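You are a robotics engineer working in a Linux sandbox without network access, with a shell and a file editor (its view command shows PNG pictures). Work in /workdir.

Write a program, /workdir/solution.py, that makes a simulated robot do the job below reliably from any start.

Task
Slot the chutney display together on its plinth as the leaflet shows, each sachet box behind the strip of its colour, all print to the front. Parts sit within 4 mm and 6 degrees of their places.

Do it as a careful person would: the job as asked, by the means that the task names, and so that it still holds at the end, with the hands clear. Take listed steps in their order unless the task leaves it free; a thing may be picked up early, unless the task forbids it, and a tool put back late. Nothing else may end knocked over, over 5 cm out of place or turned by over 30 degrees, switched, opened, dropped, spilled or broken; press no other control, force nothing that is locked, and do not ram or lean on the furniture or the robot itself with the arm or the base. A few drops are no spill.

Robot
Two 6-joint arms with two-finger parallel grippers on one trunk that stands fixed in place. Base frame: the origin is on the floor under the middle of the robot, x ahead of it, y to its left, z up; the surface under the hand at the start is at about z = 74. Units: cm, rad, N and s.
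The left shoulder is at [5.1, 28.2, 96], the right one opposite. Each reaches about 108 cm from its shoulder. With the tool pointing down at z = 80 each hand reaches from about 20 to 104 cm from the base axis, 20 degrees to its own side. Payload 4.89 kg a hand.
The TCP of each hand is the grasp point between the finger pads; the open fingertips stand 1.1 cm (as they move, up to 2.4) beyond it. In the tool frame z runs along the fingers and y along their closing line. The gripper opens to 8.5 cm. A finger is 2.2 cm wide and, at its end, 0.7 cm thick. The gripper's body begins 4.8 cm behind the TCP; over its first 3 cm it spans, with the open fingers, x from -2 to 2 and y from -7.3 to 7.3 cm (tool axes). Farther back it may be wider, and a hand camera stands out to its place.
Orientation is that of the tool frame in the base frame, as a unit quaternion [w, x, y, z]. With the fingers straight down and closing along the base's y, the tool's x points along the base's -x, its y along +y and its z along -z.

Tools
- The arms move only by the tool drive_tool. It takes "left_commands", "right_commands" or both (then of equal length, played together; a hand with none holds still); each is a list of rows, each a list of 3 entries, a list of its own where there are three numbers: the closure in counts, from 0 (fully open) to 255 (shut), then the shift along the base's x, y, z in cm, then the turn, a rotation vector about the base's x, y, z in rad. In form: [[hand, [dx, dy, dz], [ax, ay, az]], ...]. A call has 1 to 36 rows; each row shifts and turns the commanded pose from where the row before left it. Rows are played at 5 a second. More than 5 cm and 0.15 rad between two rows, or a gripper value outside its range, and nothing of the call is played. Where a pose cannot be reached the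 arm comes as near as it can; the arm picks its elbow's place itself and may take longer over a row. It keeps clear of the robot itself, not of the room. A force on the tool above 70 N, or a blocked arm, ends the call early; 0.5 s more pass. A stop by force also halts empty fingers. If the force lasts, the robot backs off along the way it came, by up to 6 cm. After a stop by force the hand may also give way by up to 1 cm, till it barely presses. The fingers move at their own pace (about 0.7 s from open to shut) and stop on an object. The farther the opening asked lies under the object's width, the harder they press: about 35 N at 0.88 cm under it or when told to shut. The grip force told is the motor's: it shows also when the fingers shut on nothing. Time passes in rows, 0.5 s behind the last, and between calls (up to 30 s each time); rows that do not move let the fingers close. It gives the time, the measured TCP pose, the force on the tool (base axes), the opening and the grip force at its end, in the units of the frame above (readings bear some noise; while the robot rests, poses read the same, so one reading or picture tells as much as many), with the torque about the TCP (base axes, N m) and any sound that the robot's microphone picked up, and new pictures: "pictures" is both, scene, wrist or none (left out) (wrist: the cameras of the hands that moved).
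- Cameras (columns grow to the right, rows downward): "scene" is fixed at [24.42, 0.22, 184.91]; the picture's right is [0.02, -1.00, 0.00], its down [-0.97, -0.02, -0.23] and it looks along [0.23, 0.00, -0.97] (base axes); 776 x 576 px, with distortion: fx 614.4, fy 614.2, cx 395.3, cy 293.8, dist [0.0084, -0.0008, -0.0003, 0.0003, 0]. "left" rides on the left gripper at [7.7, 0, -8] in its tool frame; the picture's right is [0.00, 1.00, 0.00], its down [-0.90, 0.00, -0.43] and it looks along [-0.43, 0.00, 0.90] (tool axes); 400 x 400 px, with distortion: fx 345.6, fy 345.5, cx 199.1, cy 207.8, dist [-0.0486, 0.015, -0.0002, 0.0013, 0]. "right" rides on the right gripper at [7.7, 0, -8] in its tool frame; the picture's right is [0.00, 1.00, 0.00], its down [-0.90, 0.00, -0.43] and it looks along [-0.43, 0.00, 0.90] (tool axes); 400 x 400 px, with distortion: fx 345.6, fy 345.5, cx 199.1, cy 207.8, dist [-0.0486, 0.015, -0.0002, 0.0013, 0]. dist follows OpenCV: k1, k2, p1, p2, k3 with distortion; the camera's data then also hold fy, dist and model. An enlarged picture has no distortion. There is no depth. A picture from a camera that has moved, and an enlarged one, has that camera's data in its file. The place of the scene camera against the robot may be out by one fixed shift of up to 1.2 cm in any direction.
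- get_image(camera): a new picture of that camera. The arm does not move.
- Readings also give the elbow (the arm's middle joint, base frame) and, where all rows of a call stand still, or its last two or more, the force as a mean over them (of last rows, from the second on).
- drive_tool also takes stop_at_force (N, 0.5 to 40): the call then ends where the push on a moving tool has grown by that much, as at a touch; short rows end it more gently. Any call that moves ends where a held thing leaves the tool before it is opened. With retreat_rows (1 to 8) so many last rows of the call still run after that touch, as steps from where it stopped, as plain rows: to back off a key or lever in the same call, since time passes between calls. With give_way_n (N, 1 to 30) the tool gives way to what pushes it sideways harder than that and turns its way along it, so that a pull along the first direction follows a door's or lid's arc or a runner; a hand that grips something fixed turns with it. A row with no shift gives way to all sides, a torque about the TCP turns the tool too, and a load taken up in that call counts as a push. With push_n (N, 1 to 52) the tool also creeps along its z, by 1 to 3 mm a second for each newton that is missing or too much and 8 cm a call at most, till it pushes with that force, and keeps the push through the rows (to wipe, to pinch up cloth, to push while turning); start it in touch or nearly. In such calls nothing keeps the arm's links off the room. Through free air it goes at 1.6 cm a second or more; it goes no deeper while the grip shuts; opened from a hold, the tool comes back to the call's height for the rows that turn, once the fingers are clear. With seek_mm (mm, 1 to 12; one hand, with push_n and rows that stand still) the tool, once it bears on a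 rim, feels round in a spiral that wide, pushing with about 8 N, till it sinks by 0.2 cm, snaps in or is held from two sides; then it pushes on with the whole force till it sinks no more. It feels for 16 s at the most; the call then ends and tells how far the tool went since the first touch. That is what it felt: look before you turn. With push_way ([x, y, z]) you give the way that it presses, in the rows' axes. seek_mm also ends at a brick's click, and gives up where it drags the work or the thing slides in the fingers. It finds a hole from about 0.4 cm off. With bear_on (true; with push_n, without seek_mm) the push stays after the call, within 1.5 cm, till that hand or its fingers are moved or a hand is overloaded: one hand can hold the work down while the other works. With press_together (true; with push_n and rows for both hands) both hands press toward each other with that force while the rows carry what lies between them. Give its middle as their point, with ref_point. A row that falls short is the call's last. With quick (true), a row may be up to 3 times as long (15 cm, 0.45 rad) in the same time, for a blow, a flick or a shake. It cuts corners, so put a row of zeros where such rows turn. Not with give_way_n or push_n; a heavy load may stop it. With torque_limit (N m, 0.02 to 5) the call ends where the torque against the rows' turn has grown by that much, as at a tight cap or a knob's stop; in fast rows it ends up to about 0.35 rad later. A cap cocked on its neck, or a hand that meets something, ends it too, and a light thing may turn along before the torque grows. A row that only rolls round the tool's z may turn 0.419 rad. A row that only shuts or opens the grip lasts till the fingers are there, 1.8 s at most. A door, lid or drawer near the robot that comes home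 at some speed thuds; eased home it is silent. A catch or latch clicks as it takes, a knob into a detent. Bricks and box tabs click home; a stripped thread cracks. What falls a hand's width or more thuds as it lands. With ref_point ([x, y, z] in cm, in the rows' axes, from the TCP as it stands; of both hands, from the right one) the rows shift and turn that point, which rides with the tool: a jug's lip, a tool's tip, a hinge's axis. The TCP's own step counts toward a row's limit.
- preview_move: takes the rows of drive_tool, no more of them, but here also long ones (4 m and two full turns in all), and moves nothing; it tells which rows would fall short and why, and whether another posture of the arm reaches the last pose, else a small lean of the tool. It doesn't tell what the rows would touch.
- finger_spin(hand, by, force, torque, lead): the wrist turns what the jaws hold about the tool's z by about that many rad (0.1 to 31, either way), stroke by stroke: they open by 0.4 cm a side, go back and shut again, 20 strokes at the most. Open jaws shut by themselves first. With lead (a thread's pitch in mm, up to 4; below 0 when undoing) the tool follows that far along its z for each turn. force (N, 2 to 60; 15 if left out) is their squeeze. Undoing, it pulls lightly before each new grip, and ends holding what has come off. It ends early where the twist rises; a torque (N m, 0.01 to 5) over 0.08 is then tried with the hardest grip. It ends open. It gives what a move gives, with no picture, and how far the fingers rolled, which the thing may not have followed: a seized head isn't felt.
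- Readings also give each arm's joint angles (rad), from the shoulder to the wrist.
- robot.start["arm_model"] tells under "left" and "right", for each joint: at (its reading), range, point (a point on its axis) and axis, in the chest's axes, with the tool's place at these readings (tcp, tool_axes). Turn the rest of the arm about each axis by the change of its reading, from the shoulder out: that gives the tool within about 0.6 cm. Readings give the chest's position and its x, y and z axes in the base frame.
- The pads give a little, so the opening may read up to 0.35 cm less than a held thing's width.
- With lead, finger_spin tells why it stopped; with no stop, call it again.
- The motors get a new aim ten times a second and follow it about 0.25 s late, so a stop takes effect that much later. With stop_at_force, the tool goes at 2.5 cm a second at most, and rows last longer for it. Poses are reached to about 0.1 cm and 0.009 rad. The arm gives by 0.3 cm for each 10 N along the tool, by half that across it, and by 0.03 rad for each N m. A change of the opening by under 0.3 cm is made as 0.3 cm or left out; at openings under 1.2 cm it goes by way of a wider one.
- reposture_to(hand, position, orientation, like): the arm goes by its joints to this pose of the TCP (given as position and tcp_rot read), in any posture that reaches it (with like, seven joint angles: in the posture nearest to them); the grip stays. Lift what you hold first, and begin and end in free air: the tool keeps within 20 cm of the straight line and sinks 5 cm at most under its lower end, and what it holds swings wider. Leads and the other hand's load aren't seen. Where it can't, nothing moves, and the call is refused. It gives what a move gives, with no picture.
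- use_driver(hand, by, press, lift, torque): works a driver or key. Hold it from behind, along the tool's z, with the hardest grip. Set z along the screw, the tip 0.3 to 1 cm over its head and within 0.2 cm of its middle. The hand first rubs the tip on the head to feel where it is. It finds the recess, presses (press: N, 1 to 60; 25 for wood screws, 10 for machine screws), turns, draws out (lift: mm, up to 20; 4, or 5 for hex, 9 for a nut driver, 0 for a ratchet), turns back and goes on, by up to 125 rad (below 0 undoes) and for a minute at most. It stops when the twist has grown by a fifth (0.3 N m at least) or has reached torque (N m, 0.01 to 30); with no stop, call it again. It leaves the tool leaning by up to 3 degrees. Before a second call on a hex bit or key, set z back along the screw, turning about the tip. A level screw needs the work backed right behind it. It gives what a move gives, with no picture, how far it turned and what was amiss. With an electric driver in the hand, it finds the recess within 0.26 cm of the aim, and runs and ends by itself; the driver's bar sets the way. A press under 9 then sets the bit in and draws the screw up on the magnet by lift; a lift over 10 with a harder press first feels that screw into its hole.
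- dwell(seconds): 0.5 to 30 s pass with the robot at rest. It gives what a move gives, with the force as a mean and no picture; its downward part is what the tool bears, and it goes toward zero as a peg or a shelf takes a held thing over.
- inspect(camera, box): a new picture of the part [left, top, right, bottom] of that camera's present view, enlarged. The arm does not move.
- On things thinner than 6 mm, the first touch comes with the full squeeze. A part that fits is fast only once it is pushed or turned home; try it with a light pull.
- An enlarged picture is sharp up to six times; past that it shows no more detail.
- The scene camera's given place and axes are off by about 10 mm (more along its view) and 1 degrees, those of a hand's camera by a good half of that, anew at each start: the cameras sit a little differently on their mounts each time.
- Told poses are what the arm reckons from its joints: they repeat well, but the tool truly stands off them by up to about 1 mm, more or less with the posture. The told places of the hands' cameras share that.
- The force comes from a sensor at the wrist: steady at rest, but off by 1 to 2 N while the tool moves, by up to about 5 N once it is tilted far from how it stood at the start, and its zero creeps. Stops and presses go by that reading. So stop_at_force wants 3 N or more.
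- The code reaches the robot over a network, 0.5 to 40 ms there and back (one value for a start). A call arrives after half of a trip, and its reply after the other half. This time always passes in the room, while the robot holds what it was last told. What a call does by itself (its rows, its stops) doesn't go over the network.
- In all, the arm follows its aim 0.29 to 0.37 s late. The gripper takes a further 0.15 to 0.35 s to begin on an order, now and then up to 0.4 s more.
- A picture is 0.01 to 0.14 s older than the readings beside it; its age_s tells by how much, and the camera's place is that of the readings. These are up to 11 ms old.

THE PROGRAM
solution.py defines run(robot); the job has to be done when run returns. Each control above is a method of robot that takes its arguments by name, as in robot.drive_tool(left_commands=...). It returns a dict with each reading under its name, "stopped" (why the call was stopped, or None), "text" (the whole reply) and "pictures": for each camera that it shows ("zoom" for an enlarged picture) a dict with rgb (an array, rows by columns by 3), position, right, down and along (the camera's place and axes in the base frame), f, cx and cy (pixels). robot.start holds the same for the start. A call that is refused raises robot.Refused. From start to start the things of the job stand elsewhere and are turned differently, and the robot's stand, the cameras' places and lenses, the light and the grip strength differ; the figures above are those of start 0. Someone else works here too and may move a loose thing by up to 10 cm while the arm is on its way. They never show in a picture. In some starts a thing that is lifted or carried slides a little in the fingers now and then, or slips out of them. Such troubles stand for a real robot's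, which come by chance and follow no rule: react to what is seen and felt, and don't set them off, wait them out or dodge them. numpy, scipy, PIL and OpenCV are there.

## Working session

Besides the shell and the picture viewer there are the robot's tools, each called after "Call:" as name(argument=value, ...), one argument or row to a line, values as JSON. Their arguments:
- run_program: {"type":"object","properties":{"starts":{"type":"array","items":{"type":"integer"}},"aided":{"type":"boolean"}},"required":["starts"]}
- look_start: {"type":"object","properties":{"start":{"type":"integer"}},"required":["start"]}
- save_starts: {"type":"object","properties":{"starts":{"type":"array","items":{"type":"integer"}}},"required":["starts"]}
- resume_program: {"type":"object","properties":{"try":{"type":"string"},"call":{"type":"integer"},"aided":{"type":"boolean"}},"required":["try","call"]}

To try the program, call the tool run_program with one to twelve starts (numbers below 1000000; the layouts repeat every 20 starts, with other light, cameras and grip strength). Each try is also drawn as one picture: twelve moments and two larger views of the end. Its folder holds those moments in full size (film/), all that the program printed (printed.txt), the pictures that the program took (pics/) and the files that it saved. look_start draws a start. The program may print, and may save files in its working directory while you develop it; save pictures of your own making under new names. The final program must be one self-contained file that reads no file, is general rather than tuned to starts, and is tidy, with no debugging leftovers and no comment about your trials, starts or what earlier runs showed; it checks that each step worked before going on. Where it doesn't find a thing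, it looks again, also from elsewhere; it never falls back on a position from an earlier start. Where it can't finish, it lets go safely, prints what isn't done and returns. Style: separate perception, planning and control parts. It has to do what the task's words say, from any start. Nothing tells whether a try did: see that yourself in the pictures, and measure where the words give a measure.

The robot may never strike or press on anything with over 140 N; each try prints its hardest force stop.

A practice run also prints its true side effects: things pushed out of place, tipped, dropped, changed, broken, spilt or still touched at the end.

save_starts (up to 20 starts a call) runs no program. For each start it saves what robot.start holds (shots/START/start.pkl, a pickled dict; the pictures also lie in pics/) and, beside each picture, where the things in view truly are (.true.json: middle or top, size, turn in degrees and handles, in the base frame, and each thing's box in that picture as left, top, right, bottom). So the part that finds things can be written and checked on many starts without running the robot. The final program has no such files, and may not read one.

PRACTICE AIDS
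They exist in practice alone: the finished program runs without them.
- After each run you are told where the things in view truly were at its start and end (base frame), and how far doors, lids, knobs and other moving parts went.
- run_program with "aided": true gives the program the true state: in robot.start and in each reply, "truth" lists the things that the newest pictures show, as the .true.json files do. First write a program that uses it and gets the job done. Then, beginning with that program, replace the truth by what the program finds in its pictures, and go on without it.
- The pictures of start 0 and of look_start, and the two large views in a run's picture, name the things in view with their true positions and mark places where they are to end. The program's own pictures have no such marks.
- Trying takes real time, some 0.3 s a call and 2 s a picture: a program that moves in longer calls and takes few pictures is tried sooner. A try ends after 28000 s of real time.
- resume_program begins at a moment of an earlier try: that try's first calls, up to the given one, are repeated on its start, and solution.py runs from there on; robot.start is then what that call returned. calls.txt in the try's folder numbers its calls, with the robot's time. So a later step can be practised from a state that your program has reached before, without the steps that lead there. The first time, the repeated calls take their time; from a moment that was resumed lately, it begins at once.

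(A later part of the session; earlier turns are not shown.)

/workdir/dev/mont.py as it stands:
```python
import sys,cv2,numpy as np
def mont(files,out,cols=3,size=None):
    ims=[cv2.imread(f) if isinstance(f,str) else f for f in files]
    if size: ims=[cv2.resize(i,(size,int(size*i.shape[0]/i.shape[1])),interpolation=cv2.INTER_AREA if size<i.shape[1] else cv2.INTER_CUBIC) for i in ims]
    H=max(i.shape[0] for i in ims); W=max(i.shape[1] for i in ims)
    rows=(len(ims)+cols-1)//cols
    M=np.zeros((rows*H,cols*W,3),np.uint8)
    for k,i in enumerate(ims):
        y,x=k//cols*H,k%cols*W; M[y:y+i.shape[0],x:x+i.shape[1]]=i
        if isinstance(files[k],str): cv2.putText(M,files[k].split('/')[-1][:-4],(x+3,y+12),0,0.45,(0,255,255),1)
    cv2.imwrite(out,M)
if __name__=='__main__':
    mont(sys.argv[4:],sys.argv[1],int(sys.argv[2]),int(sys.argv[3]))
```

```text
right t 44.9 at [ 54.03 -30.08 113.99] err [ 0.03 -0.08 -0.01] [0.004 0.    0.004] F [-0.1, 0.4, -0.1] T [-0.07, -0.01, 0.01] w 8.5 0.0

start 8: the program ran to its end; ended at 43 s after 30 calls; force stops 0; side effects: none; picture: runs/006_start8/film.png
truly, at the start (base frame, cm): display plinth middle [64.4, -2.3, 75.2], turned -92.0 degrees; stepped rib middle [73.7, 30.3, 84.0], turned -86.0 degrees; stepped rib middle [78.7, 30.6, 84.0], turned -86.0 degrees; stepped rib middle [83.7, 30.9, 84.0], turned -86.0 degrees; display tread middle [46.5, -31.2, 75.6], turned -82.0 degrees; orange front strip middle [58.7, 29.4, 77.6], turned -86.0 degrees; mango sachet box middle [71.0, -25.9, 76.8], turned -94.0 degrees; display tread middle [54.7, -30.0, 75.6], turned -82.0 degrees; green front strip middle [63.7, 29.7, 77.6], turned -86.0 degrees; mint sachet box middle [47.0, -0.4, 76.8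], turned -116.0 degrees; display tread middle [62.9, -28.8, 75.6], turned -82.0 degrees; purple front strip middle [53.7, 29.0, 77.6], turned -86.0 degrees; date sachet box middle [77.0, -27.0, 76.8], turned -92.0 degrees; red header board middle [68.7, 30.0, 81.1], turned -86.0 degrees; star flag middle [70.7, -41.2, 85.2], turned -107.0 degrees; flag foot middle [71.3, -41.3, 75.5], turned -107.0 degrees
truly, at the end (base frame, cm): display plinth middle [64.4, -2.3, 75.2], turned -92.0 degrees; stepped rib middle [73.7, 30.3, 84.0], turned -86.0 degrees; stepped rib middle [78.7, 30.6, 84.0], turned -86.0 degrees; stepped rib middle [83.7, 30.9, 84.0], turned -86.0 degrees; display tread middle [46.5, -31.2, 75.6], turned -82.0 degrees; orange front strip middle [58.7, 29.4, 77.6], turned -86.0 degrees; mango sachet box middle [71.0, -25.9, 76.8], turned -94.0 degrees; display tread middle [54.7, -30.0, 75.6], turned -82.0 degrees; green front strip middle [63.7, 29.7, 77.6], turned -86.0 degrees; mint sachet box middle [47.0, -0.4, 76.8], turned -116.0 degrees; display tread middle [62.9, -28.8, 75.6], turned -82.0 degrees; purple front strip middle [53.7, 29.0, 77.6], turned -86.0 degrees; date sachet box middle [77.0, -27.0, 76.8], turned -92.0 degrees; red header board middle [68.7, 30.0, 81.1], turned -86.0 degrees; star flag middle [70.7, -41.2, 85.2], turned -107.0 degrees; coriander sauce bottle middle [56.2, -54.2, 84.2], turned -55.0 degrees
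left t 1.7 at [ 51.66  21.74 114.01] err [-0.01 -0.01  0.01] [0. 0. 0.] F [-0.4, 0.7, -0.4] T [-0.1, -0.05, -0.02] w 8.53 0.1
right t 3.5 at [ 69.68 -37.07 113.92] err [-0.03  0.01 -0.08] [-0.002  0.     0.002] F [0.0, 0.0, 0.1] T [0.02, -0.01, 0.0] w 8.53 0.1
left t 5.5 at [ 36.05  29.95 113.93] err [ 0.05 -0.05 -0.07] [0. 0. 0.] F [0.3, 0.4, 0.5] T [-0.07, 0.04, -0.01] w 8.53 0.1
right t 8.4 at [ 36.03 -29.97 113.98] err [ 0.03  0.03 -0.02] [-0.002  0.     0.002] F [-0.2, -0.1, 0.7] T [0.03, -0.03, 0.01] w 8.53 0.1
left t 10.9 at [ 43.97   5.02 114.03] err [-0.03  0.02  0.03] [0. 0. 0.] F [-0.3, 0.3, -0.2] T [-0.05, -0.04, 0.0] w 8.53 0.0
left t 13.3 at [ 67.11  -2.28 100.12] err [0.03 0.02 0.03] [ 0.002 -0.006 -0.002] F [-0.6, 0.2, 0.5] T [-0.05, -0.12, -0.01] w 8.53 0.0
left t 16.4 at [ 61.83   4.94 102.37] err [0.05 0.05 0.07] [ 0.01   0.003 -0.001] F [-0.4, -0.1, 0.1] T [0.01, -0.05, -0.03] w 8.53 0.0
left t 20.2 at [ 58.47  -7.27 102.16] err [-0.07 -0.05 -0.14] [ 0.003 -0.004  0.002] F [0.1, 0.3, 0.2] T [-0.04, 0.0, -0.01] w 8.53 0.0
left t 23.1 at [ 47.79   5.47 101.97] err [-0.06  0.05 -0.04] [-0.003 -0.004 -0.002] F [-0.3, 0.5, 0.2] T [-0.05, -0.03, -0.01] w 8.53 0.1
left t 25.8 at [ 54.06  30.01 113.96] err [ 0.06  0.01 -0.04] [-0.004  0.002  0.   ] F [-0.6, 0.0, 0.3] T [-0.01, -0.08, -0.01] w 8.53 0.1
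right t 28.2 at [ 43.98  -4.98 114.01] err [-0.02  0.02  0.01] [ 0.008  0.    -0.008] F [-0.3, 0.3, 0.0] T [-0.04, -0.06, 0.01] w 8.53 0.1
right t 30.7 at [ 67.05  -2.34 100.08] err [-0.03 -0.04 -0.01] [-0.002  0.     0.002] F [-0.2, -0.3, -0.1] T [0.04, -0.03, 0.01] w 8.53 0.0
right t 33.8 at [ 61.83  -9.57 102.31] err [ 0.05 -0.08  0.01] [ 0.003 -0.002  0.004] F [0.1, 0.1, 0.4] T [-0.02, 0.02, 0.01] w 8.53 0.0
right t 37.6 at [ 58.47   2.65 102.3 ] err [-0.07  0.03  0.  ] [ 0.006  0.001 -0.002] F [0.0, -0.3, 0.0] T [0.05, -0.01, -0.01] w 8.53 0.0
right t 40.5 at [ 47.83 -10.04 102.02] err [-0.02 -0.02  0.01] [-0.004 -0.003  0.003] F [0.3, 0.3, 0.0] T [-0.04, 0.04, -0.03] w 8.53 0.0
right t 43.0 at [ 54.   -30.01 114.02] err [ 0.   -0.01  0.02] [-0.002 -0.002 -0.006] F [0.2, 0.3, 0.2] T [-0.02, 0.04, 0.01] w 8.53 0.1

start 9: the program ran to its end; ended at 45 s after 30 calls; force stops 0; side effects: none; picture: runs/006_start9/film.png
truly, at the start (base frame, cm): display plinth middle [60.7, -5.9, 75.2], turned -83.0 degrees; stepped rib middle [63.7, 29.6, 84.0], turned -81.0 degrees; stepped rib middle [68.7, 30.3, 84.0], turned -81.0 degrees; stepped rib middle [73.6, 31.1, 84.0], turned -81.0 degrees; display tread middle [41.8, -35.1, 75.6], turned -82.0 degrees; orange front strip middle [48.9, 27.2, 77.6], turned -81.0 degrees; mango sachet box middle [67.1, -31.7, 76.8], turned -92.0 degrees; display tread middle [50.0, -33.9, 75.6], turned -82.0 degrees; green front strip middle [53.9, 28.0, 77.6], turned -81.0 degrees; mint sachet box middle [42.0, -2.9, 76.8], turned -99.0 degrees; display tread middle [58.3, -32.6, 75.6], turned -82.0 degrees; purple front strip middle [44.0, 26.4, 77.6], turned -81.0 degrees; date sachet box middle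 [72.1, -31.1, 76.8], turned -90.0 degrees; red header board middle [58.8, 28.8, 81.1], turned -81.0 degrees; star flag middle [69.3, -44.4, 85.2], turned -81.0 degrees; flag foot middle [69.8, -44.3, 75.5], turned -81.0 degrees
truly, at the end (base frame, cm): display plinth middle [60.7, -5.9, 75.2], turned -83.0 degrees; stepped rib middle [63.7, 29.6, 84.0], turned -81.0 degrees; stepped rib middle [68.7, 30.3, 84.0], turned -81.0 degrees; stepped rib middle [73.6, 31.1, 84.0], turned -81.0 degrees; display tread middle [41.8, -35.1, 75.6], turned -82.0 degrees; orange front strip middle [48.9, 27.2, 77.6], turned -81.0 degrees; mango sachet box middle [67.1, -31.7, 76.8], turned -92.0 degrees; display tread middle [50.0, -33.9, 75.6], turned -82.0 degrees; green front strip middle [53.9, 28.0, 77.6], turned -81.0 degrees; mint sachet box middle [42.0, -2.9, 76.8], turned -99.0 degrees; display tread middle [58.3, -32.6, 75.6], turned -82.0 degrees; purple front strip middle [44.0, 26.4, 77.6], turned -81.0 degrees; date sachet box middle [72.1, -31.1, 76.8], turned -90.0 degrees; red header board middle [58.8, 28.8, 81.1], turned -81.0 degrees; star flag middle [69.3, -44.4, 85.2], turned -81.0 degrees; board stand middle [58.8, 28.8, 75.0], turned -81.0 degrees
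left t 1.9 at [ 64.61  15.59 114.04] err [0.01 0.02 0.04] [0. 0. 0.] F [0.0, 0.0, -0.3] T [0.01, 0.04, -0.02] w 8.53 0.0
right t 3.9 at [ 64.31 -37.13 113.97] err [-0.01  0.   -0.03] [0. 0. 0.] F [-0.1, -0.1, 0.2] T [0.01, -0.03, -0.01] w 8.53 0.1
left t 6.8 at [ 35.94  29.92 113.93] err [-0.06 -0.08 -0.07] [0. 0. 0.] F [0.4, -0.2, -0.1] T [0.04, 0.05, -0.01] w 8.53 0.0
right t 9.5 at [ 35.97 -30.02 113.97] err [-0.03 -0.02 -0.03] [0. 0. 0.] F [0.0, 0.0, -0.2] T [0.0, -0.02, 0.0] w 8.53 0.0
left t 12.1 at [ 43.98   5.   114.05] err [-0.02  0.    0.05] [0. 0. 0.] F [0.2, 0.5, -0.2] T [-0.08, 0.04, 0.0] w 8.53 0.1
left t 14.7 at [ 63.37  -5.85 100.06] err [-0.01  0.05 -0.03] [-0.001 -0.002 -0.004] F [-0.2, 0.3, 1.1] T [-0.04, -0.08, 0.06] w 8.53 0.1
left t 17.8 at [ 58.09   1.23 102.34] err [ 0.01 -0.06  0.04] [-0.002 -0.001  0.004] F [0.5, -0.3, 0.1] T [0.05, 0.07, 0.0] w 8.53 0.0
left t 21.8 at [ 54.9  -10.81 102.34] err [0.06 0.01 0.04] [-0.002 -0.002 -0.   ] F [0.6, 0.4, 0.2] T [-0.04, 0.11, 0.01] w 8.53 0.1
left t 24.8 at [ 44.14   1.83 101.95] err [-0.01  0.01 -0.06] [ 0.004 -0.001 -0.003] F [1.2, -0.5, -0.7] T [0.08, 0.16, -0.03] w 8.53 0.0
left t 27.7 at [ 54.03  30.03 114.04] err [0.03 0.03 0.04] [-0.006  0.     0.002] F [-0.2, -0.6, 0.4] T [0.09, -0.02, 0.01] w 8.53 0.2
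right t 30.3 at [ 43.92  -4.89 113.99] err [-0.08  0.11 -0.01] [0. 0. 0.] F [-0.2, -0.2, 0.0] T [0.01, -0.04, 0.02] w 8.53 0.2
right t 32.6 at [ 63.43  -6.01 100.08] err [ 0.05 -0.11 -0.01] [ 0.    -0.002  0.002] F [-0.3, -1.1, -0.3] T [0.12, -0.05, -0.1] w 8.53 0.0
right t 35.8 at [ 58.08 -13.06 102.31] err [-0.    0.03  0.01] [-0.004  0.     0.001] F [0.2, 0.2, 0.4] T [-0.04, 0.03, 0.0] w 8.53 0.1
right t 39.8 at [ 54.87  -1.05 102.29] err [ 0.03 -0.07 -0.01] [-0.003 -0.004 -0.004] F [0.0, 0.1, 0.4] T [-0.02, -0.01, 0.01] w 8.53 0.0
right t 42.7 at [ 44.16 -13.6  102.03] err [0.01 0.02 0.02] [-0.002 -0.001  0.001] F [0.4, 0.6, 0.5] T [-0.11, 0.09, 0.02] w 8.53 0.0
right t 45.1 at [ 54.06 -30.06 113.9 ] err [ 0.06 -0.06 -0.1 ] [0.002 0.004 0.004] F [0.5, 0.2, 0.2] T [-0.04, 0.05, 0.0] w 8.53 0.2

start 10: the program ran to its end; ended at 43 s after 30 calls; force stops 0; side effects: none; picture: runs/006_start10/film.png
truly, at the start (base frame, cm): display plinth middle [59.7, 2.7, 75.2], turned -101.0 degrees; stepped rib middle [65.4, 32.1, 84.0], turned -91.0 degrees; stepped rib middle [70.3, 32.0, 84.0], turned -91.0 degrees; stepped rib middle [75.3, 32.0, 84.0], turned -91.0 degrees; display tread middle [40.3, -32.6, 75.6], turned -86.0 degrees; orange front strip middle [50.4, 32.3, 77.6], turned -91.0 degrees; mango sachet box middle [68.0, -27.2, 76.8], turned -89.0 degrees; display tread middle [48.6, -32.0, 75.6], turned -86.0 degrees; green front strip middle [55.4, 32.2, 77.6], turned -91.0 degrees; mint sachet box middle [41.4, 2.2, 76.8], turned -78.0 degrees; display tread middle [56.8, -31.4, 75.6], turned -86.0 degrees; purple front strip middle [45.4, 32.4, 77.6], turned -91.0 degrees; date sachet box middle [72.5, -27.0, 76.8],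 turned -90.0 degrees; red header board middle [60.4, 32.2, 81.1], turned -91.0 degrees; star flag middle [68.1, -40.5, 85.2], turned -103.0 degrees; flag foot middle [68.6, -40.6, 75.5], turned -103.0 degrees
truly, at the end (base frame, cm): display plinth middle [59.7, 2.7, 75.2], turned -101.0 degrees; stepped rib middle [65.4, 32.1, 84.0], turned -91.0 degrees; stepped rib middle [70.3, 32.0, 84.0], turned -91.0 degrees; stepped rib middle [75.3, 32.0, 84.0], turned -91.0 degrees; display tread middle [40.3, -32.6, 75.6], turned -86.0 degrees; orange front strip middle [50.4, 32.3, 77.6], turned -91.0 degrees; mango sachet box middle [68.0, -27.2, 76.8], turned -89.0 degrees; display tread middle [48.6, -32.0, 75.6], turned -86.0 degrees; green front strip middle [55.4, 32.2, 77.6], turned -91.0 degrees; mint sachet box middle [41.4, 2.2, 76.8], turned -78.0 degrees; display tread middle [56.8, -31.4, 75.6], turned -86.0 degrees; purple front strip middle [45.4, 32.4, 77.6], turned -91.0 degrees; date sachet box middle [72.5, -27.0, 76.8], turned -90.0 degrees; red header board middle [60.4, 32.2, 81.1], turned -91.0 degrees; star flag middle [68.1, -40.5, 85.2], turned -103.0 degrees; coriander sauce bottle middle [51.2, -54.2, 84.2], turned -55.0 degrees
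left t 1.5 at [ 65.82  29.24 113.98] err [ 0.01 -0.03 -0.02] [0. 0. 0.] F [0.3, 0.6, 0.3] T [-0.07, 0.03, -0.02] w 8.51 0.0
right t 3.3 at [ 64.   -35.01 113.98] err [-0.01 -0.02 -0.02] [0. 0. 0.] F [-0.1, 0.2, 0.0] T [-0.03, 0.0, -0.01] w 8.51 0.1
left t 6.0 at [ 35.96  29.95 113.95] err [-0.04 -0.05 -0.05] [0.    0.    0.002] F [0.9, 0.1, 0.6] T [-0.01, 0.12, -0.01] w 8.51 0.0
right t 8.6 at [ 35.96 -29.96 113.98] err [-0.04  0.04 -0.02] [0. 0. 0.] F [-0.3, 0.4, 0.3] T [-0.07, -0.03, 0.01] w 8.51 0.0
left t 11.1 at [ 43.93   5.02 114.04] err [-0.07  0.02  0.04] [0. 0. 0.] F [0.3, 0.5, 0.3] T [-0.07, 0.03, -0.01] w 8.51 0.0
left t 13.4 at [ 62.48   2.68 100.11] err [ 0.1  -0.02  0.02] [-0.002  0.    -0.002] F [0.5, 0.3, -0.8] T [-0.03, 0.07, 0.01] w 8.51 0.0
left t 16.4 at [ 57.07   9.9  102.35] err [-0.01  0.01  0.05] [0.    0.003 0.002] F [0.6, -0.1, -0.1] T [0.03, 0.08, -0.01] w 8.51 0.1
left t 20.3 at [ 53.77  -2.3  102.34] err [-0.07 -0.08  0.04] [ 0.001 -0.    -0.002] F [0.5, 0.3, 0.2] T [-0.02, 0.07, -0.01] w 8.51 0.1
left t 23.2 at [ 43.17  10.38 101.99] err [ 0.02 -0.04 -0.02] [ 0.001 -0.     0.005] F [0.8, -0.7, 0.5] T [0.1, 0.11, 0.0] w 8.51 0.1
left t 25.6 at [ 54.03  30.03 114.06] err [0.03 0.03 0.06] [ 0.     0.002 -0.006] F [0.5, -0.4, -0.5] T [0.06, 0.06, -0.01] w 8.51 0.1
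right t 28.1 at [ 43.99  -4.95 113.93] err [-0.01  0.05 -0.07] [0. 0. 0.] F [-0.9, -0.3, 0.2] T [0.04, -0.12, 0.0] w 8.51 0.1
right t 30.6 at [ 62.34   2.58 100.07] err [-0.04 -0.12 -0.02] [0.001 0.    0.004] F [-0.2, 0.6, -0.3] T [-0.1, -0.02, 0.04] w 8.51 0.0
right t 33.6 at [ 57.09  -4.49 102.36] err [0.01 0.   0.06] [-0.001 -0.003 -0.006] F [-0.3, 0.3, 0.1] T [-0.04, -0.02, 0.0] w 8.51 0.1
right t 37.5 at [ 53.9    7.58 102.34] err [ 0.06 -0.04  0.04] [0.001 0.001 0.007] F [-0.5, 0.3, 0.0] T [-0.04, -0.07, 0.0] w 8.51 0.1
right t 40.4 at [ 43.14  -5.03 101.93] err [-0.01 -0.01 -0.08] [ 0.003 -0.002 -0.002] F [-0.2, 0.4, 0.8] T [-0.07, 0.03, -0.02] w 8.51 0.0
right t 43.0 at [ 54.02 -30.03 114.05] err [ 0.02 -0.03  0.05] [0.006 0.    0.002] F [-0.3, 0.5, 0.3] T [-0.08, -0.03, -0.01] w 8.51 0.1

start 11: the program ran to its end; ended at 42 s after 30 calls; force stops 0; side effects: none; picture: runs/006_start11/film.png
truly, at the start (base frame, cm): display plinth middle [64.8, 8.3, 75.2], turned -89.0 degrees; stepped rib middle [77.5, 40.3, 84.0], turned -84.0 degrees; stepped rib middle [82.5, 40.8, 84.0], turned -84.0 degrees; stepped rib middle [87.5, 41.3, 84.0], turned -84.0 degrees; display tread middle [46.5, -21.9, 75.6], turned -81.0 degrees; orange front strip middle [62.6, 38.6, 77.6], turned -84.0 degrees; mango sachet box middle [70.3, -17.0, 76.8], turned -92.0 degrees; display tread middle [54.7, -20.6, 75.6], turned -81.0 degrees; green front strip middle [67.6, 39.2, 77.6], turned -84.0 degrees; mint sachet box middle [46.7, 11.5, 76.8], turned -54.0 degrees; display tread middle [62.9, -19.3, 75.6], turned -81.0 degrees; purple front strip middle [57.7, 38.1, 77.6], turned -84.0 degrees; date sachet box middle [76.5, -15.3, 76.8],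 turned -87.0 degrees; red header board middle [72.6, 39.7, 81.1], turned -84.0 degrees; star flag middle [74.8, -30.1, 85.2], turned -77.0 degrees; tread rest middle [54.7, -20.6, 74.7], turned -81.0 degrees
truly, at the end (base frame, cm): display plinth middle [64.8, 8.3, 75.2], turned -89.0 degrees; stepped rib middle [77.5, 40.3, 84.0], turned -84.0 degrees; stepped rib middle [82.5, 40.8, 84.0], turned -84.0 degrees; stepped rib middle [87.5, 41.3, 84.0], turned -84.0 degrees; display tread middle [46.5, -21.9, 75.6], turned -81.0 degrees; orange front strip middle [62.6, 38.6, 77.6], turned -84.0 degrees; mango sachet box middle [70.3, -17.0, 76.8], turned -92.0 degrees; display tread middle [54.7, -20.6, 75.6], turned -81.0 degrees; green front strip middle [67.6, 39.2, 77.6], turned -84.0 degrees; mint sachet box middle [46.7, 11.5, 76.8], turned -54.0 degrees; display tread middle [62.9, -19.3, 75.6], turned -81.0 degrees; purple front strip middle [57.7, 38.1, 77.6], turned -84.0 degrees; date sachet box middle [76.5, -15.3, 76.8], turned -87.0 degrees; red header board middle [72.6, 39.7, 81.1], turned -84.0 degrees; star flag middle [74.8, -30.1, 85.2], turned -77.0 degrees; coriander sauce bottle middle [56.2, -44.2, 84.2], turned -55.0 degrees
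left t 1.5 at [ 56.57  30.9  113.99] err [ 0.01 -0.03 -0.01] [0.    0.004 0.002] F [-0.2, -0.3, -0.1] T [0.04, -0.03, -0.01] w 8.52 0.1
right t 2.9 at [ 52.94 -18.42 114.  ] err [-0.02  0.01  0.  ] [ 0.    -0.002 -0.002] F [-0.2, -0.3, 0.5] T [0.02, -0.04, -0.03] w 8.52 0.1
left t 5.1 at [ 35.98  30.02 113.99] err [-0.02  0.02 -0.01] [0.    0.002 0.002] F [0.2, -0.2, -0.8] T [0.04, 0.03, 0.0] w 8.52 0.0
right t 7.3 at [ 36.04 -29.97 114.01] err [0.04 0.03 0.01] [ 0.    -0.002 -0.002] F [-0.2, 1.0, -0.2] T [-0.12, -0.04, -0.03] w 8.52 0.0
left t 9.8 at [ 44.03   5.05 113.97] err [ 0.03  0.05 -0.03] [ 0.002 -0.006 -0.008] F [-0.8, 0.0, -0.7] T [-0.02, -0.1, 0.0] w 8.52 0.0
left t 12.3 at [ 67.51   8.28 100.11] err [ 0.03 -0.02  0.02] [0.001 0.002 0.004] F [-0.4, 0.4, -0.8] T [-0.04, -0.03, 0.0] w 8.52 0.0
left t 15.4 at [ 62.18  15.44 102.33] err [-0.   -0.05  0.03] [ 0.001 -0.003  0.001] F [-0.2, -0.2, -0.3] T [0.03, -0.03, 0.0] w 8.52 0.0
left t 19.2 at [ 58.94   3.38 102.31] err [ 0.   -0.    0.01] [-0.003 -0.006 -0.002] F [0.6, 0.8, -0.2] T [-0.12, 0.08, -0.01] w 8.52 0.0
left t 22.1 at [ 48.23  16.   102.06] err [-0.02 -0.02  0.05] [ 0.003 -0.001  0.005] F [0.0, 0.0, -0.3] T [0.0, 0.01, 0.01] w 8.52 0.0
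left t 24.2 at [ 53.99  30.08 114.05] err [-0.01  0.08  0.05] [-0.002  0.002 -0.008] F [-0.7, -0.3, -0.6] T [0.04, -0.11, 0.0] w 8.52 0.0
right t 26.6 at [ 43.91  -5.01 113.97] err [-0.09 -0.01 -0.03] [0.    0.006 0.008] F [-0.2, -0.8, 0.3] T [0.13, -0.06, -0.01] w 8.52 0.2
right t 29.0 at [ 66.99   7.98 100.46] err [-0.49 -0.32  0.37] [-0.    -0.014 -0.002] F [-0.1, 0.1, 0.7] T [0.0, -0.06, 0.02] w 8.52 0.0
right t 32.1 at [ 62.18   1.04 102.21] err [-0.   -0.07 -0.09] [-0.003  0.003 -0.002] F [-0.4, 0.3, 0.8] T [-0.04, -0.06, -0.03] w 8.52 0.1
right t 35.9 at [ 58.96  13.23 102.28] err [ 0.02  0.01 -0.02] [ 0.004 -0.003  0.   ] F [-0.2, -0.3, 0.6] T [0.03, -0.07, -0.02] w 8.52 0.1
right t 38.8 at [ 48.24   0.51 102.08] err [-0.01 -0.07  0.07] [-0.001 -0.003 -0.001] F [0.1, 0.0, 0.5] T [-0.02, -0.01, -0.04] w 8.52 0.0
right t 41.7 at [ 54.03 -29.93 113.92] err [ 0.03  0.07 -0.08] [0.002 0.002 0.004] F [-0.4, 0.2, 1.0] T [-0.01, -0.05, -0.02] w 8.52 0.0
```

```bash
cd /workdir; ls runs; grep -h -E "STOP|err" runs/*start6/printed.txt | cut -c1-130
```

```text
002_start0
003_start0
004_start0
005_start0
006_start0
006_start1
006_start10
006_start11
006_start2
006_start3
006_start4
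006_start5
006_start6
006_start7
006_start8
006_start9
left t 1.6 at [ 55.76   5.87 113.99] err [ 0.02 -0.01 -0.01] [0. 0. 0.] F [-0.4, 0.1, 0.0] T [-0.02, -0.03, 0.01] w 8.52 0.0
right t 3.5 at [ 46.29 -42.66 114.01] err [-0.02 -0.01  0.01] [0.    0.002 0.   ] F [0.1, 0.2, 0.3] T [-0.03, 0.04, 0.0] w 8.52 0.
left t 6.1 at [ 35.94  29.98 113.98] err [-0.06 -0.02 -0.02] [0. 0. 0.] F [-0.2, 0.2, -0.2] T [-0.01, -0.03, 0.01] w 8.52 0.0
right t 8.1 at [ 36.   -30.03 114.  ] err [ 0.   -0.03  0.  ] [0.    0.002 0.   ] F [-0.7, -0.2, 0.6] T [0.03, -0.1, -0.01] w 8.52
left t 10.6 at [ 44.05   5.   113.97] err [ 0.05  0.   -0.03] [0. 0. 0.] F [-0.6, 0.1, 0.0] T [0.0, -0.07, 0.01] w 8.52 0.0
left t 12.9 at [ 44.29 -11.32 100.09] err [ 0.01 -0.02 -0.  ] [ 0.002 -0.002 -0.002] F [0.5, -0.8, -0.3] T [0.1, 0.12, -0.03] w 8.
left t 15.9 at [ 38.94  -4.03 102.27] err [-0.04  0.08 -0.03] [ 0.003  0.003 -0.001] F [-0.1, -0.1, -0.6] T [0.05, -0.01, 0.0] w 8
left t 19.8 at [ 35.7  -16.32 102.32] err [-0.04 -0.1   0.02] [ 0.003 -0.004  0.002] F [0.0, 0.5, 0.0] T [-0.06, 0.04, 0.0] w 8.52
left t 22.7 at [ 25.1   -3.46 102.06] err [0.05 0.12 0.05] [ 0.004 -0.001  0.001] F [0.3, 0.0, 0.4] T [0.01, 0.06, -0.02] w 8.52 0
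left t 26.1 at [ 54.07  30.02 113.97] err [ 0.07  0.02 -0.03] [-0.006 -0.002  0.002] F [-0.7, 0.0, -0.4] T [0.02, -0.07, 0.0] w 8.
right t 28.6 at [ 44.01  -4.94 113.99] err [ 0.01  0.06 -0.01] [-0.002  0.002  0.   ] F [-0.6, 0.0, 0.3] T [-0.03, -0.1, -0.02] w 
right t 30.5 at [ 44.26 -11.31 100.1 ] err [-0.02 -0.01  0.01] [ 0.002 -0.003  0.002] F [-1.0, 0.2, 1.4] T [-0.02, -0.23, -0.01] w
right t 33.5 at [ 39.   -18.49 102.35] err [0.02 0.   0.05] [ 0.003 -0.002 -0.009] F [0.7, 0.5, 0.5] T [-0.09, 0.1, -0.01] w 8.52 
right t 37.4 at [ 35.81  -6.47 102.35] err [ 0.07 -0.09  0.05] [-0.002  0.004  0.009] F [0.1, -0.4, -0.3] T [0.04, -0.01, 0.0] w 8
right t 40.2 at [ 24.97 -18.96 101.96] err [-0.08  0.06 -0.05] [0.005 0.003 0.001] F [0.1, 0.1, -0.4] T [-0.03, 0.01, 0.01] w 8.52
right t 43.1 at [ 54.05 -30.03 113.99] err [ 0.05 -0.03 -0.01] [ 0.004 -0.004  0.   ] F [-0.3, -0.1, 0.0] T [-0.01, -0.04, 0.01] w
```

```bash
cd /workdir/runs; python3 ../dev/mont.py /tmp/a.png 6 266 $(for s in 2 6 8 11; do for n in sL0 sL2 sR0 sR2 cL0 cR3; do echo 006_start$s/$n.png; done; done)
```

```text
(no output)
```

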